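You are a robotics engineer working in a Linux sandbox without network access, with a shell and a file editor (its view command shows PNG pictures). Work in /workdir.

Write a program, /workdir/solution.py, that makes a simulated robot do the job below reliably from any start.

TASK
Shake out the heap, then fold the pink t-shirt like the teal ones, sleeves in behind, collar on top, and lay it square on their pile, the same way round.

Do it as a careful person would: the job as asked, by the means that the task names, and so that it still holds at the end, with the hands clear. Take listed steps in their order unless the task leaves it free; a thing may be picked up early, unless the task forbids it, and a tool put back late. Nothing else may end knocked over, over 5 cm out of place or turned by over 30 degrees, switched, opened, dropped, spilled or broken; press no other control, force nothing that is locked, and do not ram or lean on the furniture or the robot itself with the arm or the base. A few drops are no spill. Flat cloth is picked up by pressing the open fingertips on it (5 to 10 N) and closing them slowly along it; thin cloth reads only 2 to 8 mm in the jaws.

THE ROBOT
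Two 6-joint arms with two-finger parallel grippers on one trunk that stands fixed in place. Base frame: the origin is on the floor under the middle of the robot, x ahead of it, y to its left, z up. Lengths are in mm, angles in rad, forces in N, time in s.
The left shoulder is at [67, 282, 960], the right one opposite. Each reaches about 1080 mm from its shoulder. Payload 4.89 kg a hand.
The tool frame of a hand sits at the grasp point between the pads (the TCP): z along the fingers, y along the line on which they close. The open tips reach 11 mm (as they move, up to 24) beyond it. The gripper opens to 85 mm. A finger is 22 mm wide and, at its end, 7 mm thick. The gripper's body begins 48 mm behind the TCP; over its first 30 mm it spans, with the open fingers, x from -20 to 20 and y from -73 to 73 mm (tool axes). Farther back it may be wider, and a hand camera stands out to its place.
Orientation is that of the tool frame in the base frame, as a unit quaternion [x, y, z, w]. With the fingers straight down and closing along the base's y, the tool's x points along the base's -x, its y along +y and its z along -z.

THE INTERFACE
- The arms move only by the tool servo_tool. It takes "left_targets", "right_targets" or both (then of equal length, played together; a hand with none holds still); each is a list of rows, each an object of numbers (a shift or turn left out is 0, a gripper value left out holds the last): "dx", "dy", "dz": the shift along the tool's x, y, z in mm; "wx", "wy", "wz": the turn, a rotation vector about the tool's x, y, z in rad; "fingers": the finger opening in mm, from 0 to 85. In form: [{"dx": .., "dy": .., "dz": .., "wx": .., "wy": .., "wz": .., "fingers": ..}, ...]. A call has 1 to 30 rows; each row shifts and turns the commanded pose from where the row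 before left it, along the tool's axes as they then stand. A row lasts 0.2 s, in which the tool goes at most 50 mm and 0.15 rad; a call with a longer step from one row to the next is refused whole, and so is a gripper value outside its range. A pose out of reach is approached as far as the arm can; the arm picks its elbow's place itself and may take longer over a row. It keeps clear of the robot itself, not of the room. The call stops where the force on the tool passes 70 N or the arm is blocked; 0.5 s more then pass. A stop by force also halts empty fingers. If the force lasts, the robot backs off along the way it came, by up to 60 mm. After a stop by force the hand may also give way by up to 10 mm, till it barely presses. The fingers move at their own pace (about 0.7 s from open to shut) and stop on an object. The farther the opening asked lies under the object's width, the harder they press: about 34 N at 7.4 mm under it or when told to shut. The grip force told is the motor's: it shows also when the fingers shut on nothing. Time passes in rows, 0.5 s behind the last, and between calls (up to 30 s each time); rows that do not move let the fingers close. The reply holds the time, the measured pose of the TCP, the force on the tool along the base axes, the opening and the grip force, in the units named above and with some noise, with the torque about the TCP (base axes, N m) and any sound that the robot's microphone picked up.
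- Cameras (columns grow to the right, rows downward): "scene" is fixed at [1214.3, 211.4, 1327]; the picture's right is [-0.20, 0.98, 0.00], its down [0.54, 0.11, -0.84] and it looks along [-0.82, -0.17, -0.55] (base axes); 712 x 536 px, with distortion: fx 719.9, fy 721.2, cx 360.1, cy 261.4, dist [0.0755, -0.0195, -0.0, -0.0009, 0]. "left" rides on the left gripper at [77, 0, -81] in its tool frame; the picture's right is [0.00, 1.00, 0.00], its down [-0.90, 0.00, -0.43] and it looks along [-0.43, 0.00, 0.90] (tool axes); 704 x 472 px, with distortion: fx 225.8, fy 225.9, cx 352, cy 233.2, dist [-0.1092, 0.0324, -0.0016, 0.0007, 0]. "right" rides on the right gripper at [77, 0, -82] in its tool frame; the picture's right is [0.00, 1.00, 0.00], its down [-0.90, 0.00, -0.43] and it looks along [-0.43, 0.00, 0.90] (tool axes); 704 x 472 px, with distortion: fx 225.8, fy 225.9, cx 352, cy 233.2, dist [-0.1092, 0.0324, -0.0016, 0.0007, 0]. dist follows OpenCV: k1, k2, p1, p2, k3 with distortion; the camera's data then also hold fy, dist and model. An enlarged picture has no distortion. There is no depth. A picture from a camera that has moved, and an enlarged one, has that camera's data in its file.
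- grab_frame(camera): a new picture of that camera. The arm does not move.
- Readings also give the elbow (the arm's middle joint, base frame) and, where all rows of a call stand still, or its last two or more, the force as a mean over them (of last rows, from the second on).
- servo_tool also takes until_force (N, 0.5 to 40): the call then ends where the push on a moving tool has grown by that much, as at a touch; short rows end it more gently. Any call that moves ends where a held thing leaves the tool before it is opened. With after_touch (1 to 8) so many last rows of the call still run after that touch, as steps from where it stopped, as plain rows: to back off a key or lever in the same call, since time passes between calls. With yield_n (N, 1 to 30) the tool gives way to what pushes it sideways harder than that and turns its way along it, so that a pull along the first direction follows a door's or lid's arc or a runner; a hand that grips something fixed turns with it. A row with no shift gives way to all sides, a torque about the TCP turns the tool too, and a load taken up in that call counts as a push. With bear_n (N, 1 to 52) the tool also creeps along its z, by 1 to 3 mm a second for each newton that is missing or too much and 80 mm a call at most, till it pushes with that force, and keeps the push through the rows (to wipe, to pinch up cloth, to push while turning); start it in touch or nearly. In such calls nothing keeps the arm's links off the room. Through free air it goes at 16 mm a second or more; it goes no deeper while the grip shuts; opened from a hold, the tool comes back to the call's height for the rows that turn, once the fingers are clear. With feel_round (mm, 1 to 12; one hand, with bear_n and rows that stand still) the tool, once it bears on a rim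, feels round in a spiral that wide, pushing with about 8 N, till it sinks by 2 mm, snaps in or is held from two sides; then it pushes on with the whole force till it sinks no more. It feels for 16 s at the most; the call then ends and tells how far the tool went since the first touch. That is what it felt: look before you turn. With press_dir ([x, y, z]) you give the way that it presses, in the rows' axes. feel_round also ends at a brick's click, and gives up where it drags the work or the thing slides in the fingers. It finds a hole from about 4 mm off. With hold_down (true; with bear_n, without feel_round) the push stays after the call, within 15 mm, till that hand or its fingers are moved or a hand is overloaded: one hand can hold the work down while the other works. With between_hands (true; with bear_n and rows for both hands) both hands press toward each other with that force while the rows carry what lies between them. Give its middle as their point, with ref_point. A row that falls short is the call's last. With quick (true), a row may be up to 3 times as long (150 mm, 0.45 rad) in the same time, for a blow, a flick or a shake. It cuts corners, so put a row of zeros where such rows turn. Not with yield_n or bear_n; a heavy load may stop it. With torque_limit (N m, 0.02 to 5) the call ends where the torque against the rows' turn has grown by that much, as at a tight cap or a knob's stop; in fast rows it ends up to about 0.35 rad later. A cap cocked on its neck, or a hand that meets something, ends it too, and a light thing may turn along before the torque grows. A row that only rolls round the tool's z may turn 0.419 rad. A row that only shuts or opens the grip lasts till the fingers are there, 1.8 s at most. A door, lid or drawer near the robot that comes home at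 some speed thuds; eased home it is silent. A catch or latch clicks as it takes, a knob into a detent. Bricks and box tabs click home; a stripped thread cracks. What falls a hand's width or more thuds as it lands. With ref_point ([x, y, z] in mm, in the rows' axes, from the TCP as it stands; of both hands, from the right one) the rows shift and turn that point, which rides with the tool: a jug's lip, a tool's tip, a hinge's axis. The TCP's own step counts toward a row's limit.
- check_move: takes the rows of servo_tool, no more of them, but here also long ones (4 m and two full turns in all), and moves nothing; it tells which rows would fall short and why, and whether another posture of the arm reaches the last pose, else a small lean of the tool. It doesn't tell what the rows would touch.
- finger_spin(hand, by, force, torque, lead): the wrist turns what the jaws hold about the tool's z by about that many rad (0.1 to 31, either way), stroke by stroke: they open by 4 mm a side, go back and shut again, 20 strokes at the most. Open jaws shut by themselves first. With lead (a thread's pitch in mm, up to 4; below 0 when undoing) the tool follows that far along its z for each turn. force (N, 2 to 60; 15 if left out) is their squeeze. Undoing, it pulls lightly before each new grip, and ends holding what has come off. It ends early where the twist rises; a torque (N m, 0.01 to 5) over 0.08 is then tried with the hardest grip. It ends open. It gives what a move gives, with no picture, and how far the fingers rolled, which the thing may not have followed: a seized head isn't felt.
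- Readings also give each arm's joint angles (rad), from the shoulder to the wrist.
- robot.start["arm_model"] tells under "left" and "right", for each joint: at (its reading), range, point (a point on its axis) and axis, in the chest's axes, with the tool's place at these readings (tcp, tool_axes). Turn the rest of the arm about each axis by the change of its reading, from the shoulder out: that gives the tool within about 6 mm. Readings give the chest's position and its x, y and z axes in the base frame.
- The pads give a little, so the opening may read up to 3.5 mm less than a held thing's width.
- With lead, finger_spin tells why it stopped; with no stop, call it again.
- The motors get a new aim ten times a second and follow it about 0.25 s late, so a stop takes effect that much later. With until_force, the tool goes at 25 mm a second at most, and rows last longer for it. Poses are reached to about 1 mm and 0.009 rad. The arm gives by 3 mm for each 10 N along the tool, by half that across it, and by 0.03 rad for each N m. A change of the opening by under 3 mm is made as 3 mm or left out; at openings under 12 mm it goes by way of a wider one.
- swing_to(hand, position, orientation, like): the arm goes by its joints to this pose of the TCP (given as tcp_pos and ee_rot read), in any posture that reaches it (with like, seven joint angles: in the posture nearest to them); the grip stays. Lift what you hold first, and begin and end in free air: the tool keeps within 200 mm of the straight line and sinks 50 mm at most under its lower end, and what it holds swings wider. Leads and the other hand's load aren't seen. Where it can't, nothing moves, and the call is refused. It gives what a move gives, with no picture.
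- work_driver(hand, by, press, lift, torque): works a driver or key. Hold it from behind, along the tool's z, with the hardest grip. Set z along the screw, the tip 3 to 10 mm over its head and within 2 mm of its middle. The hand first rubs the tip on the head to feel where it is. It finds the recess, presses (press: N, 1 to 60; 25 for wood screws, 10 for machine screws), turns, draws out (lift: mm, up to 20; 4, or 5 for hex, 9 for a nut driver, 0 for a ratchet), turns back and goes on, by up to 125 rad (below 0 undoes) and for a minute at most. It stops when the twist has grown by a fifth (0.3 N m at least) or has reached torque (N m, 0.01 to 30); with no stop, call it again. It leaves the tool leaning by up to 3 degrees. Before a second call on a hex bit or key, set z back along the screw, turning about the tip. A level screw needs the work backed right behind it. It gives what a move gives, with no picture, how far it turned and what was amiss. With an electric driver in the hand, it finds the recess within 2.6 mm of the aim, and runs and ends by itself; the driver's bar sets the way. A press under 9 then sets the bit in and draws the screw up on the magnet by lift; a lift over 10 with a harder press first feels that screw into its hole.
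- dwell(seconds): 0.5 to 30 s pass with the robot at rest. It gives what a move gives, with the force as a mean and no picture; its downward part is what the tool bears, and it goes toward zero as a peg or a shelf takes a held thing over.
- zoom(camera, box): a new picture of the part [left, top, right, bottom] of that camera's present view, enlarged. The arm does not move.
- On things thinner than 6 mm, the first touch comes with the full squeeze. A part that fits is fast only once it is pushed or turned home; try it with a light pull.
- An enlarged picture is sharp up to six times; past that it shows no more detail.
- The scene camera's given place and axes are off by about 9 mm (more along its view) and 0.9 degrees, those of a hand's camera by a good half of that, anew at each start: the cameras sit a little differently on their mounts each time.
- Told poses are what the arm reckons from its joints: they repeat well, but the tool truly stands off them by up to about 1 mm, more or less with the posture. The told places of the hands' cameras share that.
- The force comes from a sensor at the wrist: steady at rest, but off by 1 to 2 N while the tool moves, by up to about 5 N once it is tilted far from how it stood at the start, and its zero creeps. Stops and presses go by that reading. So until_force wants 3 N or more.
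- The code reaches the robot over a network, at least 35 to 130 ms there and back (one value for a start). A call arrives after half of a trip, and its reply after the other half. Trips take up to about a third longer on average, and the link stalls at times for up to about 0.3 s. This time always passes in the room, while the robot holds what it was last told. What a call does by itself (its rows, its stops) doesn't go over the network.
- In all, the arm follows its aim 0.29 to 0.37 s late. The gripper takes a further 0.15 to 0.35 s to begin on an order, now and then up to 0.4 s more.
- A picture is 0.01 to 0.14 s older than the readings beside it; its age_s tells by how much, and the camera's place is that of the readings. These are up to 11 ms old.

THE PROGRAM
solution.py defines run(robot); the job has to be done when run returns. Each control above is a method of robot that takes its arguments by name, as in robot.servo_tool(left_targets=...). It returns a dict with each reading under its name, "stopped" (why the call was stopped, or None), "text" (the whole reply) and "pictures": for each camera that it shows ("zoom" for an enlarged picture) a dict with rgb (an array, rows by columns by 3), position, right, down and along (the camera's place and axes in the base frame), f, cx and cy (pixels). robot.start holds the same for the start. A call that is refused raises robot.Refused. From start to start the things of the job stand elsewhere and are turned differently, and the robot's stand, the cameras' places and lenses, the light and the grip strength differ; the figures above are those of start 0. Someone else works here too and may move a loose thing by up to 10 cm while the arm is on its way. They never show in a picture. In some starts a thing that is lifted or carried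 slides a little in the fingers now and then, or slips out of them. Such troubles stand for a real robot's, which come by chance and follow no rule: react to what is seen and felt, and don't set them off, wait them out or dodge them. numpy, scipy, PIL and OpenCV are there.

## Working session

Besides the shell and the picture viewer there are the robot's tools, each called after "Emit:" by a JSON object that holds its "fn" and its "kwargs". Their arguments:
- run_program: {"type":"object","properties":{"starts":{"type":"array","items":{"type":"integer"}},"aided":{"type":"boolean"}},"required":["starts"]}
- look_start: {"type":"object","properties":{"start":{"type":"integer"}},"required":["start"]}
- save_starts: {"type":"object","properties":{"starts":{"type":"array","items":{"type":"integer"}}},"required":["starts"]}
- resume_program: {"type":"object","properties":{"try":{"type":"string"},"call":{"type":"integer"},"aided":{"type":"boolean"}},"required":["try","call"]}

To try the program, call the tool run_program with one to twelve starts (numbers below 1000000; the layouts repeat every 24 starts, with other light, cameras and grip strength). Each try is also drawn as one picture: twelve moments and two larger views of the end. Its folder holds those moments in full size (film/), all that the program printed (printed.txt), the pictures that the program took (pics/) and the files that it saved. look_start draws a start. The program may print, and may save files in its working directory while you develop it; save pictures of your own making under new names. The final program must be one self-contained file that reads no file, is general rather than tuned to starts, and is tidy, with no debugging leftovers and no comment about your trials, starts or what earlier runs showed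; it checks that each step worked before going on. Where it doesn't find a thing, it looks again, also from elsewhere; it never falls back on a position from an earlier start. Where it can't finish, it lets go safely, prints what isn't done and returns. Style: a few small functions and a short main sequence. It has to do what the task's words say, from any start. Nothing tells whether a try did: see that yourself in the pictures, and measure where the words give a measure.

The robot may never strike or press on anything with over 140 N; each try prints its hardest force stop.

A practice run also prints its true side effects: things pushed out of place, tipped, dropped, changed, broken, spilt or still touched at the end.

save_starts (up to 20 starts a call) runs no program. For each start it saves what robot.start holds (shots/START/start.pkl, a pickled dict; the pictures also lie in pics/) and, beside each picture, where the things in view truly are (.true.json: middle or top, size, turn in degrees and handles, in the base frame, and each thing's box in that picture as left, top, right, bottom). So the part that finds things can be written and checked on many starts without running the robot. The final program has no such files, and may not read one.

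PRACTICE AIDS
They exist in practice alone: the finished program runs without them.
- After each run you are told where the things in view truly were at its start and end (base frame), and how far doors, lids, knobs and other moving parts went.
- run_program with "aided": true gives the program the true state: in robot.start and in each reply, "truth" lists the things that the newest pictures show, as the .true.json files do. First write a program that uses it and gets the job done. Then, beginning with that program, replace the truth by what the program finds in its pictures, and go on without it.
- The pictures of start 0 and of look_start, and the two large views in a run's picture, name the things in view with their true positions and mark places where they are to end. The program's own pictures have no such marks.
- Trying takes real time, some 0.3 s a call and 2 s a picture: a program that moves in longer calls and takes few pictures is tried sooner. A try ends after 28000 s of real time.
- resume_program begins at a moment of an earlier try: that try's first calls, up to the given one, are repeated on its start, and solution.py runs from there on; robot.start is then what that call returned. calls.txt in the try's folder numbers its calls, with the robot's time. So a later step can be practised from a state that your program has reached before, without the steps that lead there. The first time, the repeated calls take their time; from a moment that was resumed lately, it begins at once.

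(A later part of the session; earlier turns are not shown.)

```bash
cd /workdir; wc -l src/*.py; cat src/a_core.py src/b_plan.py
```

```text
  218 src/a_core.py
  106 src/b_plan.py
  115 src/c_see.py
  379 src/d_job.py
  457 src/e_steps.py
   70 src/z_dbg.py
 1345 total
"""Shakes out the pink T-shirt, folds it like the teal ones and lays it on their pile.

Lengths are in mm and angles in rad, in the robot's base frame.
"""
import contextlib
import heapq
import itertools

import cv2
import numpy as np
from scipy import ndimage
from scipy.spatial.transform import Rotation

HANDS = ("left", "right")
OTHER = {"left": "right", "right": "left"}
SIDES = (1, -1)                             # left and right
UP = np.array([0.0, 0.0, 1.0])

UPPER_ARM, FOREARM, WRIST_SIDE, WRIST_AHEAD, TOOL = 425.0, 392.0, 134.0, 100.0, 242.0
TIP = 24.5                                  # shut fingertips beyond the TCP
CAMERA = np.array([77.0, 0.0, -81.0])       # in the tool frame
VIEW = [150, 0, 550, 290]                   # the part of a hand's picture that the fingers leave free

HOVER = 130.0                               # empty hands travel this high over the table
HOLDING = 0.35                              # least opening with cloth in the jaws
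LENGTH, BODY, SLEEVE = 395.0, 150.0, 235.0  # room that the open shirt needs: length and half widths
BOARD = 44.0                                # room left round the pile for its board


class Trouble(Exception):
    """A step did not work."""


class OutOfReach(Trouble):
    """The cloth cannot be taken where it lies."""


# ---------------------------------------------------------------- geometry

def norm(v):
    return np.linalg.norm(v, axis=-1)


def unit(v):
    return np.asarray(v, float) / np.maximum(norm(v), 1e-9)[..., None]


def heading(angle):
    return np.stack([np.cos(angle), np.sin(angle)], -1)


def bearing(v):
    return np.arctan2(v[..., 1], v[..., 0])


def across(v):
    """The level direction a quarter turn to the left of v."""
    return np.stack([-v[..., 1], v[..., 0]], -1)


def wrap(angle):
    return (angle + np.pi) % (2 * np.pi) - np.pi


def midway(values):
    return (values.min(0) + values.max(0)) / 2


class Frame:
    """Level coordinates: along a bearing from an origin, and aside to its left."""

    def __init__(self, origin, angle):
        self.origin, self.angle = np.asarray(origin, float), float(angle)
        self.axes = np.array([heading(angle), across(heading(angle))])

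    def at(self, along, aside=0.0):
        return self.origin + np.stack(np.broadcast_arrays(along, aside), -1) @ self.axes

    def of(self, points):
        return (points - self.origin) @ self.axes.T


# ---------------------------------------------------------------- arms

def tool_axes(pose):
    """A pose is the place of the shut fingertips, a yaw, and a level vector by which the fingers lean."""
    pose = np.asarray(pose, float)
    flat = pose.reshape(-1, 6)
    lean = Rotation.from_rotvec(np.c_[flat[:, 5], -flat[:, 4], np.zeros(len(flat))])
    turn = lean * Rotation.from_rotvec(np.outer(flat[:, 3], UP))
    return (turn.as_matrix() * [-1, 1, -1]).reshape(*pose.shape[:-1], 3, 3)


def moved(pose, level=(0, 0), up=0.0, lean=(0, 0)):
    return pose + np.r_[level, up, 0, lean]


class Arm:
    """Where an arm's links are at a pose, with the elbow up."""

    def __init__(self, start, hand):
        self.base = np.add(start["chest position"], start["arm_model"][hand]["point"][0])
        self.inward = -np.sign(self.base[1])

    def distance(self, point):
        return norm(point[..., :2] - self.base[:2])

    def azimuth(self, point):
        side = np.arcsin(WRIST_SIDE / np.maximum(self.distance(point), WRIST_SIDE))
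        return bearing(point[..., :2] - self.base[:2]) - self.inward * side

    def upright(self, place, height):
        return np.r_[place, height, self.azimuth(place), 0, 0]

    def swing(self, a, b, count):
        """Poses from a to b, round the arm's base."""
        poses = np.linspace(a, b, count)
        offsets = np.array([a[:2], b[:2]]) - self.base[:2]
        radii, angles = np.linspace(*norm(offsets), count), np.linspace(*bearing(offsets), count)
        poses[:, :2] = self.base[:2] + radii[:, None] * heading(angles)
        return poses

    def links(self, pose):
        """Returns the room to the nearest limit of the joints (mm) and spheres (x, y, z, r) round the links."""
        axes = tool_axes(pose)
        fingers = axes[..., 2]
        tcp = pose[..., :3] - TIP * fingers
        wrist = tcp - TOOL * fingers
        azimuth = self.azimuth(wrist)
        out = np.stack([np.cos(azimuth), np.sin(azimuth), 0 * azimuth], -1)
        pitch = np.cross(UP, out)
        side, ahead = self.inward * pitch, unit(np.cross(fingers, pitch))
        knuckle = wrist - WRIST_AHEAD * ahead
        span = knuckle - WRIST_SIDE * side - self.base
        cosine = (UPPER_ARM ** 2 + norm(span) ** 2 - FOREARM ** 2) / (2 * UPPER_ARM * norm(span))
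        rise = np.arctan2(span[..., 2], (span * out).sum(-1)) + np.arccos(np.clip(cosine, -1, 1))
        elbow = self.base + UPPER_ARM * (np.cos(rise)[..., None] * out + np.sin(rise)[..., None] * UP)
        roll = np.arctan2((axes[..., 1] * ahead).sum(-1), -(axes[..., 0] * ahead).sum(-1))
        room = np.min([UPPER_ARM + FOREARM - 12 - norm(span), (span * out).sum(-1) - 170,
                       200 * (2.95 - np.abs(roll)), 200 * (3.3 - np.abs(pose[..., 3] - azimuth))], axis=0)
        jaws, body = axes[..., 1], tcp - 65 * fingers
        parts = [(self.base + WRIST_SIDE * side, elbow + WRIST_SIDE * side, 5, 65),
                 (elbow, self.base + span, 6, 52),
                 (knuckle - 70 * side, knuckle - 15 * ahead, 2, 50),
                 (wrist + 10 * ahead, tcp - 110 * fingers, 4, 48),
                 (wrist - 25 * fingers, tcp + axes @ CAMERA, 2, np.array([48, 30])),
                 (body - 42 * jaws, body + 42 * jaws, 2, 28)]
        spheres = [np.concatenate([a + t * (b - a), np.full(a.shape[:-1] + (1,), r)], -1)
                   for a, b, n, radii in parts for t, r in zip(np.linspace(0, 1, n), np.broadcast_to(radii, n))]
        return room, np.stack(spheres, -2)


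def gap(a, b):
    """Least distance between two sets of spheres."""
    p, q = a[..., :3], b[..., :3]
    squares = (p * p).sum(-1)[..., :, None] + (q * q).sum(-1)[..., None, :] - 2 * p @ q.swapaxes(-1, -2)
    return (np.sqrt(np.abs(squares)) - a[..., :, None, 3] - b[..., None, :, 3]).min((-1, -2))


class Rig:
    """Moves the hands through poses in the base frame and keeps the newest readings."""

    def __init__(self, robot):
        self.robot, self.reading = robot, robot.start
        self.arm = {hand: Arm(robot.start, hand) for hand in HANDS}
        self.pose = {hand: self.measured(hand) for hand in HANDS}

    def measured(self, hand):
        axes = Rotation.from_quat(self.reading[hand + "_ee_rot"]).as_matrix()
        tcp, fingers = np.array(self.reading[hand + "_tcp_pos"]), axes[:, 2]
        pose = np.r_[tcp + TIP * fingers, 0.0, unit(fingers[:2]) * np.arccos(np.clip(-fingers[2], -1, 1))]
        upright = tool_axes(pose).T @ axes
        azimuth = self.arm[hand].azimuth(tcp - TOOL * fingers)
        pose[3] = azimuth + wrap(-np.arctan2(upright[1, 0], upright[0, 0]) - azimuth)
        return pose

    def holds(self, hand):
        return self.reading[hand + "_gripper_width"] >= HOLDING

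    def push(self, hand):
        return self.reading[hand + "_ft_force"][2]

    def paths(self, ways, step, turn=0.14):
        """Equally many poses for each hand, from where it is through its waypoints, in short enough steps."""
        ways = {hand: np.vstack([self.pose[hand], way]) for hand, way in ways.items()}
        legs = np.array([np.diff(way, axis=0) for way in ways.values()])
        rows = np.maximum((norm(legs[..., :3]) + TIP * norm(legs[..., 4:])) / step, norm(legs[..., 3:]) / turn)
        counts = np.ceil(rows.max(0) + 1e-6).astype(int)
        return {hand: np.vstack([np.linspace(a, b, n + 1)[1:] for a, b, n in zip(way, way[1:], counts)])
                for hand, way in ways.items()}

    def play(self, paths, fingers=None, **options):
        """Plays equally long lists of poses, one row each. Tells whether the hands got to their ends."""
        rows = {}
        for hand, path in paths.items():
            poses = np.vstack([self.pose[hand], path])
            axes = tool_axes(poses)
            shift = np.einsum("nij,ni->nj", axes[:-1], np.diff(poses[:, :3] - TIP * axes[..., 2], axis=0))
            turn = Rotation.from_matrix(axes[:-1].transpose(0, 2, 1) @ axes[1:]).as_rotvec()
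            grip = {} if fingers is None else {"fingers": float(fingers)}
            rows[hand] = [dict(zip(("dx", "dy", "dz", "wx", "wy", "wz"), row), **grip)
                          for row in np.c_[shift, turn].tolist()]
        for first in range(0, len(path), 30):
            targets = {hand + "_targets": rows[hand][first:first + 30] for hand in rows}
            self.reading = self.robot.servo_tool(**targets, **options)
            aims = {hand: np.array(path[first:first + 30][-1]) for hand, path in paths.items()}
            now = {hand: self.measured(hand) for hand in paths}
            if self.reading["stopped"] or any(norm(now[hand][:3] - aims[hand][:3]) > 12 for hand in paths):
                self.pose.update(now)
                return False
            self.pose.update(aims)
        return True

    def go(self, ways, step=45.0, **options):
        return self.play(self.paths(ways, step), **options)

    def dash(self, ways, **options):
        return self.play(self.paths(ways, 140.0, 0.42), quick=True, **options)


# ---------------------------------------------------------------- choosing postures and routes

TILTS = [(0, 0)] + [(tilt, side) for tilt in (0.2, 0.4, 0.6, 0.8, 1.0) for side in range(12)]
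LEANS = np.array([tilt * heading(side * np.pi / 6) for tilt, side in TILTS])     # ahead and left of the yaw
LEVEL = np.array([side % 6 == 0 and tilt < 0.9 for tilt, side in TILTS])         # both fingertips equally high
BENDS = np.square(LEANS[:, None] - LEANS).sum(-1)
OUT_OF_REACH = 100.0                                                             # cost of a way that can't be gone


def shortfall(margin):
    """Cost of a margin in mm: none from 30 mm on, prohibitive under zero."""
    return np.square(np.maximum(30 - margin, 0) / 30) + np.where(margin < 0, OUT_OF_REACH, 0)


def cheapest(costs):
    """The run of leans, one for each stop, with the least cost. The lean stays while a hand picks up or lets go."""
    total, back = costs[0], []
    for index, cost in enumerate(costs[1:], 1):
        options = total + (2 if 2 < index < len(costs) - 1 else 1e4) * BENDS
        back.append(options.argmin(1))
        total = options.min(1) + cost
    run = [total.argmin()]
    for choice in back[::-1]:
        run.append(choice[run[-1]])
    return total.min(), np.array(run[::-1])


class Way:
    """One hand's stops (x, y, z, yaw) with every lean that it might take at them.

    They are: above the cloth, on it open, on it shut, those of the carry, and above the last of these.
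    """

    def __init__(self, arm, stops, floor, penalty):
        ahead = heading(stops[:, 3:])
        leans = LEANS[:, :1] * ahead + LEANS[:, 1:] * across(ahead)
        self.arm, self.poses = arm, np.concatenate([stops[:, None].repeat(len(LEANS), 1), leans], -1)
        room, self.spheres = arm.links(self.poses)
        clearance = (self.spheres[..., 2] - self.spheres[..., 3] - floor(self.spheres[..., :2])).min(-1)
        self.costs = 0.6 * np.square(LEANS).sum(-1) + shortfall(room) + shortfall(2 * clearance - 10)
        self.costs[1] = np.where(LEVEL, self.costs[1] + penalty, np.inf)
        self.cost, self.run = cheapest(self.costs)

    def chosen(self, values, run):
        return values[np.arange(len(values)), run]

    def beside(self, other, other_run):
        """The cost of both ways and this one's leans, given the other's."""
        distance = gap(self.spheres, other.chosen(other.spheres, other_run)[:, None])
        cost, run = cheapest(self.costs + shortfall(distance))
        return cost + other.chosen(other.costs, other_run).sum(), run


def postures(ways):
    """The cost and the poses of the best of the ways that are offered for one hand or for each of two."""
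    best = np.inf, ()
    for choice in sorted(itertools.product(*ways), key=lambda choice: sum(way.cost for way in choice))[:8]:
        cost, runs = sum(way.cost for way in choice), [way.run for way in choice]
        if cost >= best[0]:
            break
        if len(choice) == 2:
            for turn in (0, 1, 0):
                cost, runs[turn] = choice[turn].beside(choice[1 - turn], runs[1 - turn])
        poses = [way.chosen(way.poses, run) for way, run in zip(choice, runs)]
        rooms, spheres = zip(*(way.arm.links(np.linspace(own[:-1], own[1:], 5)) for way, own in zip(choice, poses)))
        cost += shortfall(8 + min(np.min(rooms), gap(*spheres).min() if len(choice) == 2 else np.inf))
        if cost < best[0]:
            best = cost, poses
    return best


def detours(arm, pose):
    """Poses drawn back, swung outward or raised from a given one."""
    offset = pose[:2] - arm.base[:2]
    for back, outward, up in ((220, 0, 40), (0, 0.4, 0), (250, 0.6, 120), (60, 0, 220)):
        place = arm.base[:2] + max(norm(offset) - back, 430) * heading(bearing(offset) - arm.inward * outward)
        upright = arm.upright(place, pose[2] + up)
        upright[3] += np.clip(pose[3] - arm.azimuth(pose), -2.4, 2.4)
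        yield upright if back else np.r_[upright[:4], Frame((0, 0), -arm.inward * outward).at(*pose[4:])]


def route(arms, starts, goals, margin):
    """The quickest list of poses for both hands by which they get to their goals and keep clear of each other."""
    nodes = [np.array([starts[hand], goals[hand], *detours(arms[hand], starts[hand]),
                       *detours(arms[hand], goals[hand])]) for hand in HANDS]
    rows = [np.maximum(norm(n[:, None, :3] - n[:, :3]) / 130, norm(n[:, None, 3:] - n[:, 3:]) / 0.4) for n in nodes]
    links = [arms[hand].links(np.array([[arms[hand].swing(a, b, 25) for b in own] for a in own]))
             for hand, own in zip(HANDS, nodes)]
    (left_room, left), (right_room, right) = links
    least_gap = min(margin, *(gap(left[i, i, 0], right[i, i, 0]) - 2 for i in (0, 1)))
    usable = [room.min(-1) > min(0, room[0, 0, 0], room[1, 1, 0]) - 4 for room in (left_room, right_room)]
    queue, done = [(0.0, 0.0, [(0, 0)])], set()
    while queue:
        _, cost, steps = heapq.heappop(queue)
        (i, j), (before_i, before_j) = steps[-1], steps[-2:][0]
        if (i, j) in done or gap(left[before_i, i], right[before_j, j]).min() < least_gap:
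            continue
        if (i, j) == (1, 1):
            return [{"left": nodes[0][i], "right": nodes[1][j]} for i, j in steps]
        done.add((i, j))
        for k, m in itertools.product(np.flatnonzero(usable[0][i]), np.flatnonzero(usable[1][j])):
            total = cost + 2 + max(rows[0][i, k], rows[1][j, m]) + 0.2 * (rows[0][i, k] + rows[1][j, m])
            heapq.heappush(queue, (total + max(rows[0][k, 1], rows[1][m, 1]), total, steps + [(k, m)]))
    raise Trouble("the arms find no way round each other")
```

```bash
cd /workdir; cat src/d_job.py
```

```text
# ---------------------------------------------------------------- the work place

class Job:
    """What is known of the table, the pile and the shirt, and the moves by which it is found out."""

    def __init__(self, robot):
        self.robot, self.rig = robot, Rig(robot)
        self.table = min(pose[2] for pose in self.rig.pose.values()) - 300      # until it is seen and felt
        self.rim = None                     # corners of the table top
        self.pile = self.pile_half = self.pile_top = None
        self.shirt = None                   # where it was last seen or put
        self.eye = self.scene = None        # the hand that looked last, and what the fixed camera showed then
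        self.alarmed = False
        self.camera_shift = {}

    def on_table(self, points):
        """How far points lie inside the table's rim."""
        inward = across(unit(np.roll(self.rim, -1, 0) - self.rim))
        return (points @ inward.T - (self.rim * inward).sum(-1)).min(-1)

    def off_board(self, points):
        return (np.abs(self.pile.of(points)) - self.pile_half).max(-1) - BOARD

    def clear(self, points):
        return np.minimum(self.on_table(points), self.off_board(points))

    def reach(self, points):
        """How far points lie from the nearer arm's base."""
        return np.min([arm.distance(points) for arm in self.rig.arm.values()], axis=0)

    def floor(self, points):
        return np.where(self.off_board(points) < 0, self.pile_top, self.table)

    def aside(self, hand, poses, place):
        """A pose for the other hand that keeps it away from this one's poses and from the work at a place."""
        busy = np.vstack(self.rig.arm[hand].links(np.array(poses))[1])
        work = np.array([[*place, self.table + 100, 290]])
        arm = self.rig.arm[OTHER[hand]]
        rests = [arm.base[:2] + 430 * heading(-arm.inward * outward) for outward in (-0.3, 0, 0.3, 0.6, 0.9)]
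        options = np.array([self.rig.pose[OTHER[hand]]] + [arm.upright(rest, self.table + 320) for rest in rests])
        spheres = arm.links(options)[1]
        return options[np.argmax(4 * np.minimum(gap(spheres, busy), 50) + np.minimum(gap(spheres[:, 11:], work), 50))]

    def travel(self, goals, fingers):
        for margin in (10, 40):
            steps = route(self.rig.arm, self.rig.pose, goals, margin)
            ways = {hand: [] for hand in HANDS}
            for a, b in zip(steps, steps[1:]):
                rows = max(max(norm(b[hand][:3] - a[hand][:3]) / 115, norm(b[hand][3:] - a[hand][3:]) / 0.4)
                           for hand in HANDS)
                for hand in HANDS:
                    ways[hand].extend(self.rig.arm[hand].swing(a[hand], b[hand], 2 + int(rows)))
            if self.rig.dash({hand: way[1:] for hand, way in ways.items()}, fingers=fingers):
                return
        raise Trouble("a hand did not get to its place")

    def send(self, hand, pose, place, fingers=70):
        self.travel({hand: pose, OTHER[hand]: self.aside(hand, [pose], place)}, fingers)

    def picture(self, hand, wide=False):
        if wide:
            picture = self.robot.grab_frame(camera=hand)["pictures"][hand]
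        else:
            picture = self.robot.zoom(camera=hand, box=VIEW)["pictures"]["zoom"]
        shift = tool_axes(self.rig.pose[hand])[:, :2] @ self.camera_shift.get(hand, np.zeros(2))
        return {**picture, "position": picture["position"] - shift}

    def search(self, pictures):
        """The rough level and places of the shirt and the pile; the hands look round until both are found."""
        for swing in (0.0, 0.6, -0.6):
            angles = {hand: swing + 0.2 * self.rig.arm[hand].inward for hand in HANDS}
            self.travel({hand: np.r_[self.rig.arm[hand].base[:2] + 450 * heading(angle), self.table + 480, angle, 0, 0]
                         for hand, angle in angles.items()}, 85)
            pictures = pictures + [self.picture(hand, wide=True) for hand in HANDS]
            if found := sighting(pictures):
                return found
        raise Trouble("the shirt and the pile were not both found")

    def calibrate(self, hand, place, colour):
        """Finds how a hand's camera sits: seen from one spot, a thing must not move as the hand turns."""
        arm, middles, turns = self.rig.arm[hand], [], []
        for _ in range(6):
            outward = place - arm.base[:2]
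            spot = arm.base[:2] + unit(outward) * np.clip(norm(outward), 430, 660)
            yaw = bearing(outward) + (-1.3 if middles else 1.3)
            self.send(hand, np.r_[spot + CAMERA[0] * heading(yaw), self.table + 435, yaw, 0, 0], place)
            view = TopView(self.picture(hand), place, self.table + 20)
            patch = Patch(view, colour, norm(view.places - place) < 280)
            if not patch.whole:
                place, middles, turns = patch.middle, [], []
                continue
            middles.append(patch.middle)
            turns.append(tool_axes(self.rig.pose[hand])[:2, :2])
            if len(middles) == 2:
                self.camera_shift[hand] = np.linalg.solve(turns[0] - turns[1], middles[0] - middles[1])
                return view, np.mean(middles, axis=0)
        raise Trouble(f"the {hand} camera gets no whole view")

    def feel(self, hand, place, start):
        """The height of what lies at a place, felt from a given height downward."""
        pose = self.rig.arm[hand].upright(place, self.table + HOVER + 20)
        self.send(hand, pose, place, fingers=0)
        self.rig.go({hand: [np.r_[pose[:2], start, pose[3:]]]})
        free = self.rig.push(hand)
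        if self.rig.go({hand: [moved(self.rig.pose[hand], up=-200)]}, step=3, until_force=4):
            raise Trouble("nothing was felt under the hand")
        for _ in range(4):                  # a soft thing has given way
            if self.rig.push(hand) - free > 2.3:
                self.rig.go({hand: [moved(self.rig.pose[hand], up=4)]})
        height = self.rig.pose[hand][2]
        self.rig.dash({hand: [pose]})
        return height

    def viewpoint(self, place):
        """The hand and the pose that give the steepest view of a place."""
        def options():
            for hand, tilt in itertools.product(self.camera_shift, (0, 0.12, 0.24, 0.36, 0.48, -0.12, -0.24)):
                arm = self.rig.arm[hand]
                yaw = bearing(place - arm.base[:2])
                pose = np.r_[0, 0, 0, yaw, tilt * heading(yaw)]
                camera = np.r_[place - 520 * np.sin(tilt + 0.14) * heading(yaw), self.table + 520 * np.cos(tilt)]
                pose[:3] = camera - tool_axes(pose) @ (CAMERA - TIP * UP)
                away = norm(pose[:2] - self.rig.pose[hand][:2])
                yield shortfall(arm.links(pose)[0]) + 3 * abs(tilt) + away / 1500, hand, pose
        return min(options(), key=lambda option: option[0])[1:]

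    def look(self, place, colour, height):
        """The whole of the pink or teal thing that is expected at a place, its outline taken at a given height."""
        for _ in range(3):
            self.eye, pose = self.viewpoint(place)
            self.send(self.eye, pose, place)
            view = TopView(self.picture(self.eye), place, height)
            if self.rim is not None:
                view.confine(self.on_table(view.places))
            try:
                patch = Patch(view, colour)
            except Trouble:
                place = self.search([])[1 + (colour == "teal")]
                continue
            if patch.whole and np.abs(patch.outline - place).max() < 350:
                return patch
            place = patch.middle
        raise Trouble(f"no whole view of the {colour} cloth")

    def look_at_shirt(self, thickness=2.0):
        patch = self.look(self.shirt, "pink", self.table + thickness)
        self.shirt, self.scene = midway(patch.outline), self.glance()
        return patch

    def glance(self):
        return TopView(self.robot.grab_frame(camera="scene")["pictures"]["scene"], midway(self.rim), self.table, 600, 3)

    def disturbed(self):
        """Tells whether the fixed camera shows the shirt elsewhere than at the last look, but never twice in a row."""
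        before, now = self.scene, self.glance()
        changed = before.masks["wood"] & now.masks["pink"] | before.masks["pink"] & now.masks["wood"]
        bright = np.minimum(before.hsv[..., 2], now.hsv[..., 2]) > 120          # the arms mirror both colours dimly
        area = now.shrunk(changed & bright & (self.on_table(now.places) > 0), 6).sum() * now.cell ** 2
        self.alarmed = area > 900 and not self.alarmed
        return self.alarmed

    def look_at_pile(self, place):
        self.pile, self.pile_half = self.look(place, "teal", self.pile_top - 14).folded_box()

    def table_in_view(self):
        """Points on the outline of the table top round the hand that looked last."""
        picture = self.picture(self.eye, wide=True)
        view = TopView(picture, picture["position"][:2], self.table, half=600, cell=3)
        near = norm(view.places - picture["position"][:2]) < 590
        return view.outline(view.blob(np.any(list(view.masks.values()), axis=0) & near, 15))

    def explore(self):
        level, self.shirt, pile = self.search(list(self.robot.start["pictures"].values()))
        self.table = level - 20
        hand = min(HANDS, key=lambda hand: self.rig.arm[hand].distance(pile))
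        view, pile = self.calibrate(hand, pile, "teal")
        self.pile_top = self.feel(hand, pile, self.table + HOVER)
        bare = view.places[view.shrunk(view.masks["wood"], 35) & (norm(view.places - pile) > 220)]
        spot = bare[np.argmin(np.abs(self.rig.arm[hand].distance(bare) - 580) + norm(bare - pile))]
        self.table = self.feel(hand, spot, self.pile_top)
        self.look_at_pile(pile)
        outline = self.table_in_view()
        if self.rig.arm[OTHER[hand]].distance(self.shirt) < 850:
            self.shirt = self.calibrate(OTHER[hand], self.shirt, "pink")[1]
        self.shirt = self.look(self.shirt, "pink", self.table).middle
        self.rim = cv2.convexHull(np.float32(np.vstack([outline, self.table_in_view()])))[:, 0].astype(float)

    def set_down(self, hand):
        """Lays cloth that hangs from one hand on the clear table, toward where both can reach it."""
        arm, spots = self.rig.arm[hand], self.pile.at(*np.mgrid[-800:801:20, -800:801:20].reshape(2, -1))
        own, other = arm.distance(spots), self.rig.arm[OTHER[hand]].distance(spots)
        self.shirt = spots[np.min([self.clear(spots), own - 350, 1030 - own, 1200 - other], axis=0).argmax()]
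        pose = moved(arm.upright(self.shirt, self.table + 380), lean=(self.shirt - arm.base[:2]) / 1600)
        self.send(hand, pose, self.shirt, fingers=0)
        self.rig.go({hand: [moved(pose, up=-320)]})
        self.let_go()

    def let_go(self):
        """Puts down what is held, opens the hands and lifts them clear."""
        poses = self.rig.pose
        lowered = {hand: [moved(pose, up=min(self.floor(pose[:2]) + 30 - pose[2], 0))] for hand, pose in poses.items()
                   if self.rim is not None and 0 < self.rig.reading[hand + "_gripper_width"] - HOLDING < 15}
        if lowered:
            self.rig.go(lowered)
        self.rig.go({hand: [poses[hand]] for hand in HANDS}, fingers=40)
        self.rig.go({hand: [moved(pose, up=max(self.table + HOVER + 50 - pose[2], 0))] for hand, pose in poses.items()})


# ---------------------------------------------------------------- pinching and carrying

class Track:
    """The way of a point of the cloth: its places, its heights over the table and the bearings from the edge inward.

    One finger stays on the point while the other sweeps in from beyond the edge, or, crosswise, the fingers close
    on it from both sides, along the edge.
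    """

    def __init__(self, places, heights, bearings, crosswise=False):
        self.places, self.heights, self.crosswise = np.asarray(places), heights, crosswise
        self.bearings = np.unwrap(np.broadcast_to(bearings, len(places)))


def arch(start, end, drop):
    """The track that lays a point of the cloth over onto another."""
    shares, rises = np.array([0, 0.15, 0.4, 0.6, 0.88, 1]), np.array([0, 0.23, 0.4, 0.4, 0.21, 0])
    heights = drop * shares + norm(end - start) * rises
    return Track(start + np.outer(shares, end - start), heights, bearing(end - start))


class Move:
    """Cloth pinched up by one hand or two and carried along their tracks."""

    def __init__(self, job, tracks, opening=44, thickness=0.0, twists=(0, 0.35, -0.35)):
        self.job, self.rig, self.tracks, self.opening, self.thickness = job, job.rig, tracks, opening, thickness
        self.cost, self.ways = np.inf, {}
        for hands in itertools.permutations(HANDS, len(tracks)):
            cost, ways = postures([list(self.offers(hand, track, twists)) for hand, track in zip(hands, tracks)])
            if cost < self.cost:
                self.cost, self.ways = cost, dict(zip(hands, ways))

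    def offers(self, hand, track, twists):
        arm = self.rig.arm[hand]
        quarter, sweep = (0, 0) if track.crosswise else (np.pi / 2, self.opening / 2)
        for twist in twists:
            inward = track.bearings + twist * np.linspace(1, 0, len(track.places))
            stops = np.c_[track.places, self.job.table + track.heights, inward + quarter]
            landing = stops[0] - np.r_[sweep * heading(inward[0]), 0, 0]
            stops = np.vstack([landing, landing, stops, stops[-1]])
            stops[[0, -1], 2] = self.job.table + HOVER
            roll = np.mean(stops[:, 3] - arm.azimuth(stops))
            for turn in np.pi * np.arange(-4, 5):
                if abs(roll + turn) < 2.95:
                    yield Way(arm, stops + [0, 0, 0, turn], self.job.floor, 6 * twist ** 2)

    def possible(self):
        """Tells whether the arms can go their ways and the open fingertips come down beside the board."""
        tips = np.array([way[1, :2] + side * self.opening / 2 * tool_axes(way[1])[:2, 1]
                         for way in self.ways.values() for side in SIDES])
        return self.cost < OUT_OF_REACH and self.job.off_board(tips).min() > -5 and self.job.on_table(tips).min() > -20

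    def approach(self):
        if not self.possible():
            raise OutOfReach("the cloth cannot be taken where it lies")
        goals = {hand: way[0] for hand, way in self.ways.items()}
        if len(goals) == 1:
            (hand, way), = self.ways.items()
            goals[OTHER[hand]] = self.job.aside(hand, way, self.job.shirt)
        self.job.travel(goals, self.opening)
        if self.job.disturbed():
            raise Trouble("the shirt was moved")

    def slide(self):
        """Follows the tracks without taking hold."""
        self.approach()
        self.rig.go({hand: [moved(way[1], up=25)] for hand, way in self.ways.items()})
        self.rig.go({hand: way[2:-1] for hand, way in self.ways.items()}, step=10)
        self.rig.dash({hand: way[-1:] for hand, way in self.ways.items()})

    def pinch(self):
        self.approach()
        empty = list(self.ways)
        for attempt in range(3):
            self.close(empty, attempt)
            empty = [hand for hand in self.ways if not self.rig.holds(hand)]
            if not empty:
                return
        self.release()
        raise Trouble("the fingers did not catch the cloth")

    def close(self, hands, attempt):
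        """Presses the open fingertips on the cloth and shuts them along it, further in at each attempt."""
        rig, landing, shut = self.rig, {}, {}
        shorter = TIP + 32.4 - np.sqrt(57.15 ** 2 - (self.opening / 2 - 5.3) ** 2)      # open fingers stand back
        for (hand, way), track in zip(self.ways.items(), self.tracks):
            inward = heading(track.bearings[0])
            further, tilt = 6 * attempt * inward, self.thickness / self.opening * inward
            up = self.thickness / 4 + 5.5 * norm(way[1, 4:]) - 1.3 - attempt
            shut[hand] = moved(way[2], further, up, tilt)
            landing[hand] = moved(way[1], further, up, tilt)
            landing[hand][:3] += shorter * tool_axes(landing[hand])[:, 2]
        if attempt:
            rig.go({hand: [moved(rig.pose[hand], up=12), moved(landing[hand], up=35)] for hand in hands},
                   fingers=self.opening)
        if not rig.go({hand: [moved(landing[hand], up=20)] * 2 for hand in hands}):
            raise Trouble("a hand did not get down to the cloth")
        free = {hand: rig.push(hand) for hand in hands}
        for hand in hands:
            rig.pose[hand][:3] = rig.measured(hand)[:3]
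        rig.go({hand: [moved(landing[hand], up=6), landing[hand]] for hand in hands})
        pushes = {hand: rig.push(hand) - free[hand] for hand in hands}
        missing = {hand: np.clip(push, 8, 11) - push for hand, push in pushes.items()}
        if max(map(abs, missing.values())) > 3:
            for hand in hands:
                landing[hand][2] -= 0.35 * missing[hand]
                shut[hand][2] -= 0.35 * missing[hand]
            rig.go({hand: [landing[hand]] for hand in hands})
        rig.go({hand: [(landing[hand] + shut[hand]) / 2, shut[hand], shut[hand]] for hand in hands}, fingers=0)
        rig.go({hand: [rig.pose[hand]] for hand in hands}, fingers=0)

    def check_hanging(self):
        """If one of two raised hands has lost the cloth, the other one sets it down."""
        holding = [hand for hand in self.ways if self.rig.holds(hand)]
        if len(self.ways) > len(holding) > 0 and self.rig.pose[holding[0]][2] > self.job.table + 200:
            self.job.set_down(holding[0])
            raise Trouble("a hand lost the cloth")

    def carry(self, first=1, last=None, step=38.0):
        """Follows some rows of the tracks, and cuts a corner where an arm stalls.

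        If a hand loses the cloth low down and early on, it is taken back the way it came.
        """
        self.check_hanging()
        paths = self.rig.paths({hand: way[2:-1][first:last] for hand, way in self.ways.items()}, step)
        paths = {hand: np.vstack([self.rig.pose[hand], path]) for hand, path in paths.items()}
        row = 0
        for skip in (1, 3, 5):
            arrived = self.rig.go({hand: path[min(row + skip, len(path) - 1):] for hand, path in paths.items()})
            self.check_hanging()
            distances = sum(norm(path[:-1, :3] - self.rig.pose[hand][:3]) for hand, path in paths.items())
            row = distances.argmin()
            nearly_down = last is None and (first > 1 or row > 0.75 * len(distances))
            if not (nearly_down or all(self.rig.holds(hand) for hand in paths)):
                break
            if arrived:
                return
        self.rig.go({hand: np.vstack([paths[hand][:row][::-1], way[first + 1:2:-1], moved(way[2], up=12)])
                     for hand, way in self.ways.items()})
        self.job.let_go()
        raise Trouble("the cloth could not be carried all the way")

    def stretch(self, row, slack):
        """Pulls the hands apart toward a row of the tracks until the cloth is taut, and keeps nearly that span.

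        It eases toward the tracks' end, or the cloth would snap toward the hand that opens later.
        """
        poses, ways = self.rig.pose, {hand: way[2 + row:] for hand, way in self.ways.items()}
        self.rig.go({hand: way[:1] for hand, way in ways.items()}, step=10, until_force=3)
        apart = ways["left"][0, :2] - ways["right"][0, :2]
        middle = (ways["left"][:, :2] + ways["right"][:, :2]) / 2
        spans = norm(poses["left"][:2] - poses["right"][:2]) - np.r_[[slack] * (len(middle) - 2), 32, 32]
        half = np.outer(spans / 2, unit(apart))
        ways["left"][:, :2], ways["right"][:, :2] = middle + half, middle - half

    def shake(self, row):
        """Swings the hands to and fro between a row of the tracks and the next."""
        self.rig.dash({hand: way[2 + row + np.array([0, 1, 0, 1, 1])] for hand, way in self.ways.items()})

    def release(self):
        poses = {hand: self.rig.pose[hand] for hand in self.ways}
        self.rig.go({hand: [pose] for hand, pose in poses.items()}, fingers=26)
        self.rig.dash({hand: [moved(pose, up=35), moved(pose, up=max(self.job.table + HOVER - pose[2], 50))]
                       for hand, pose in poses.items()}, fingers=26)

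    def do(self):
        self.pinch()
        self.carry()
        self.release()
```

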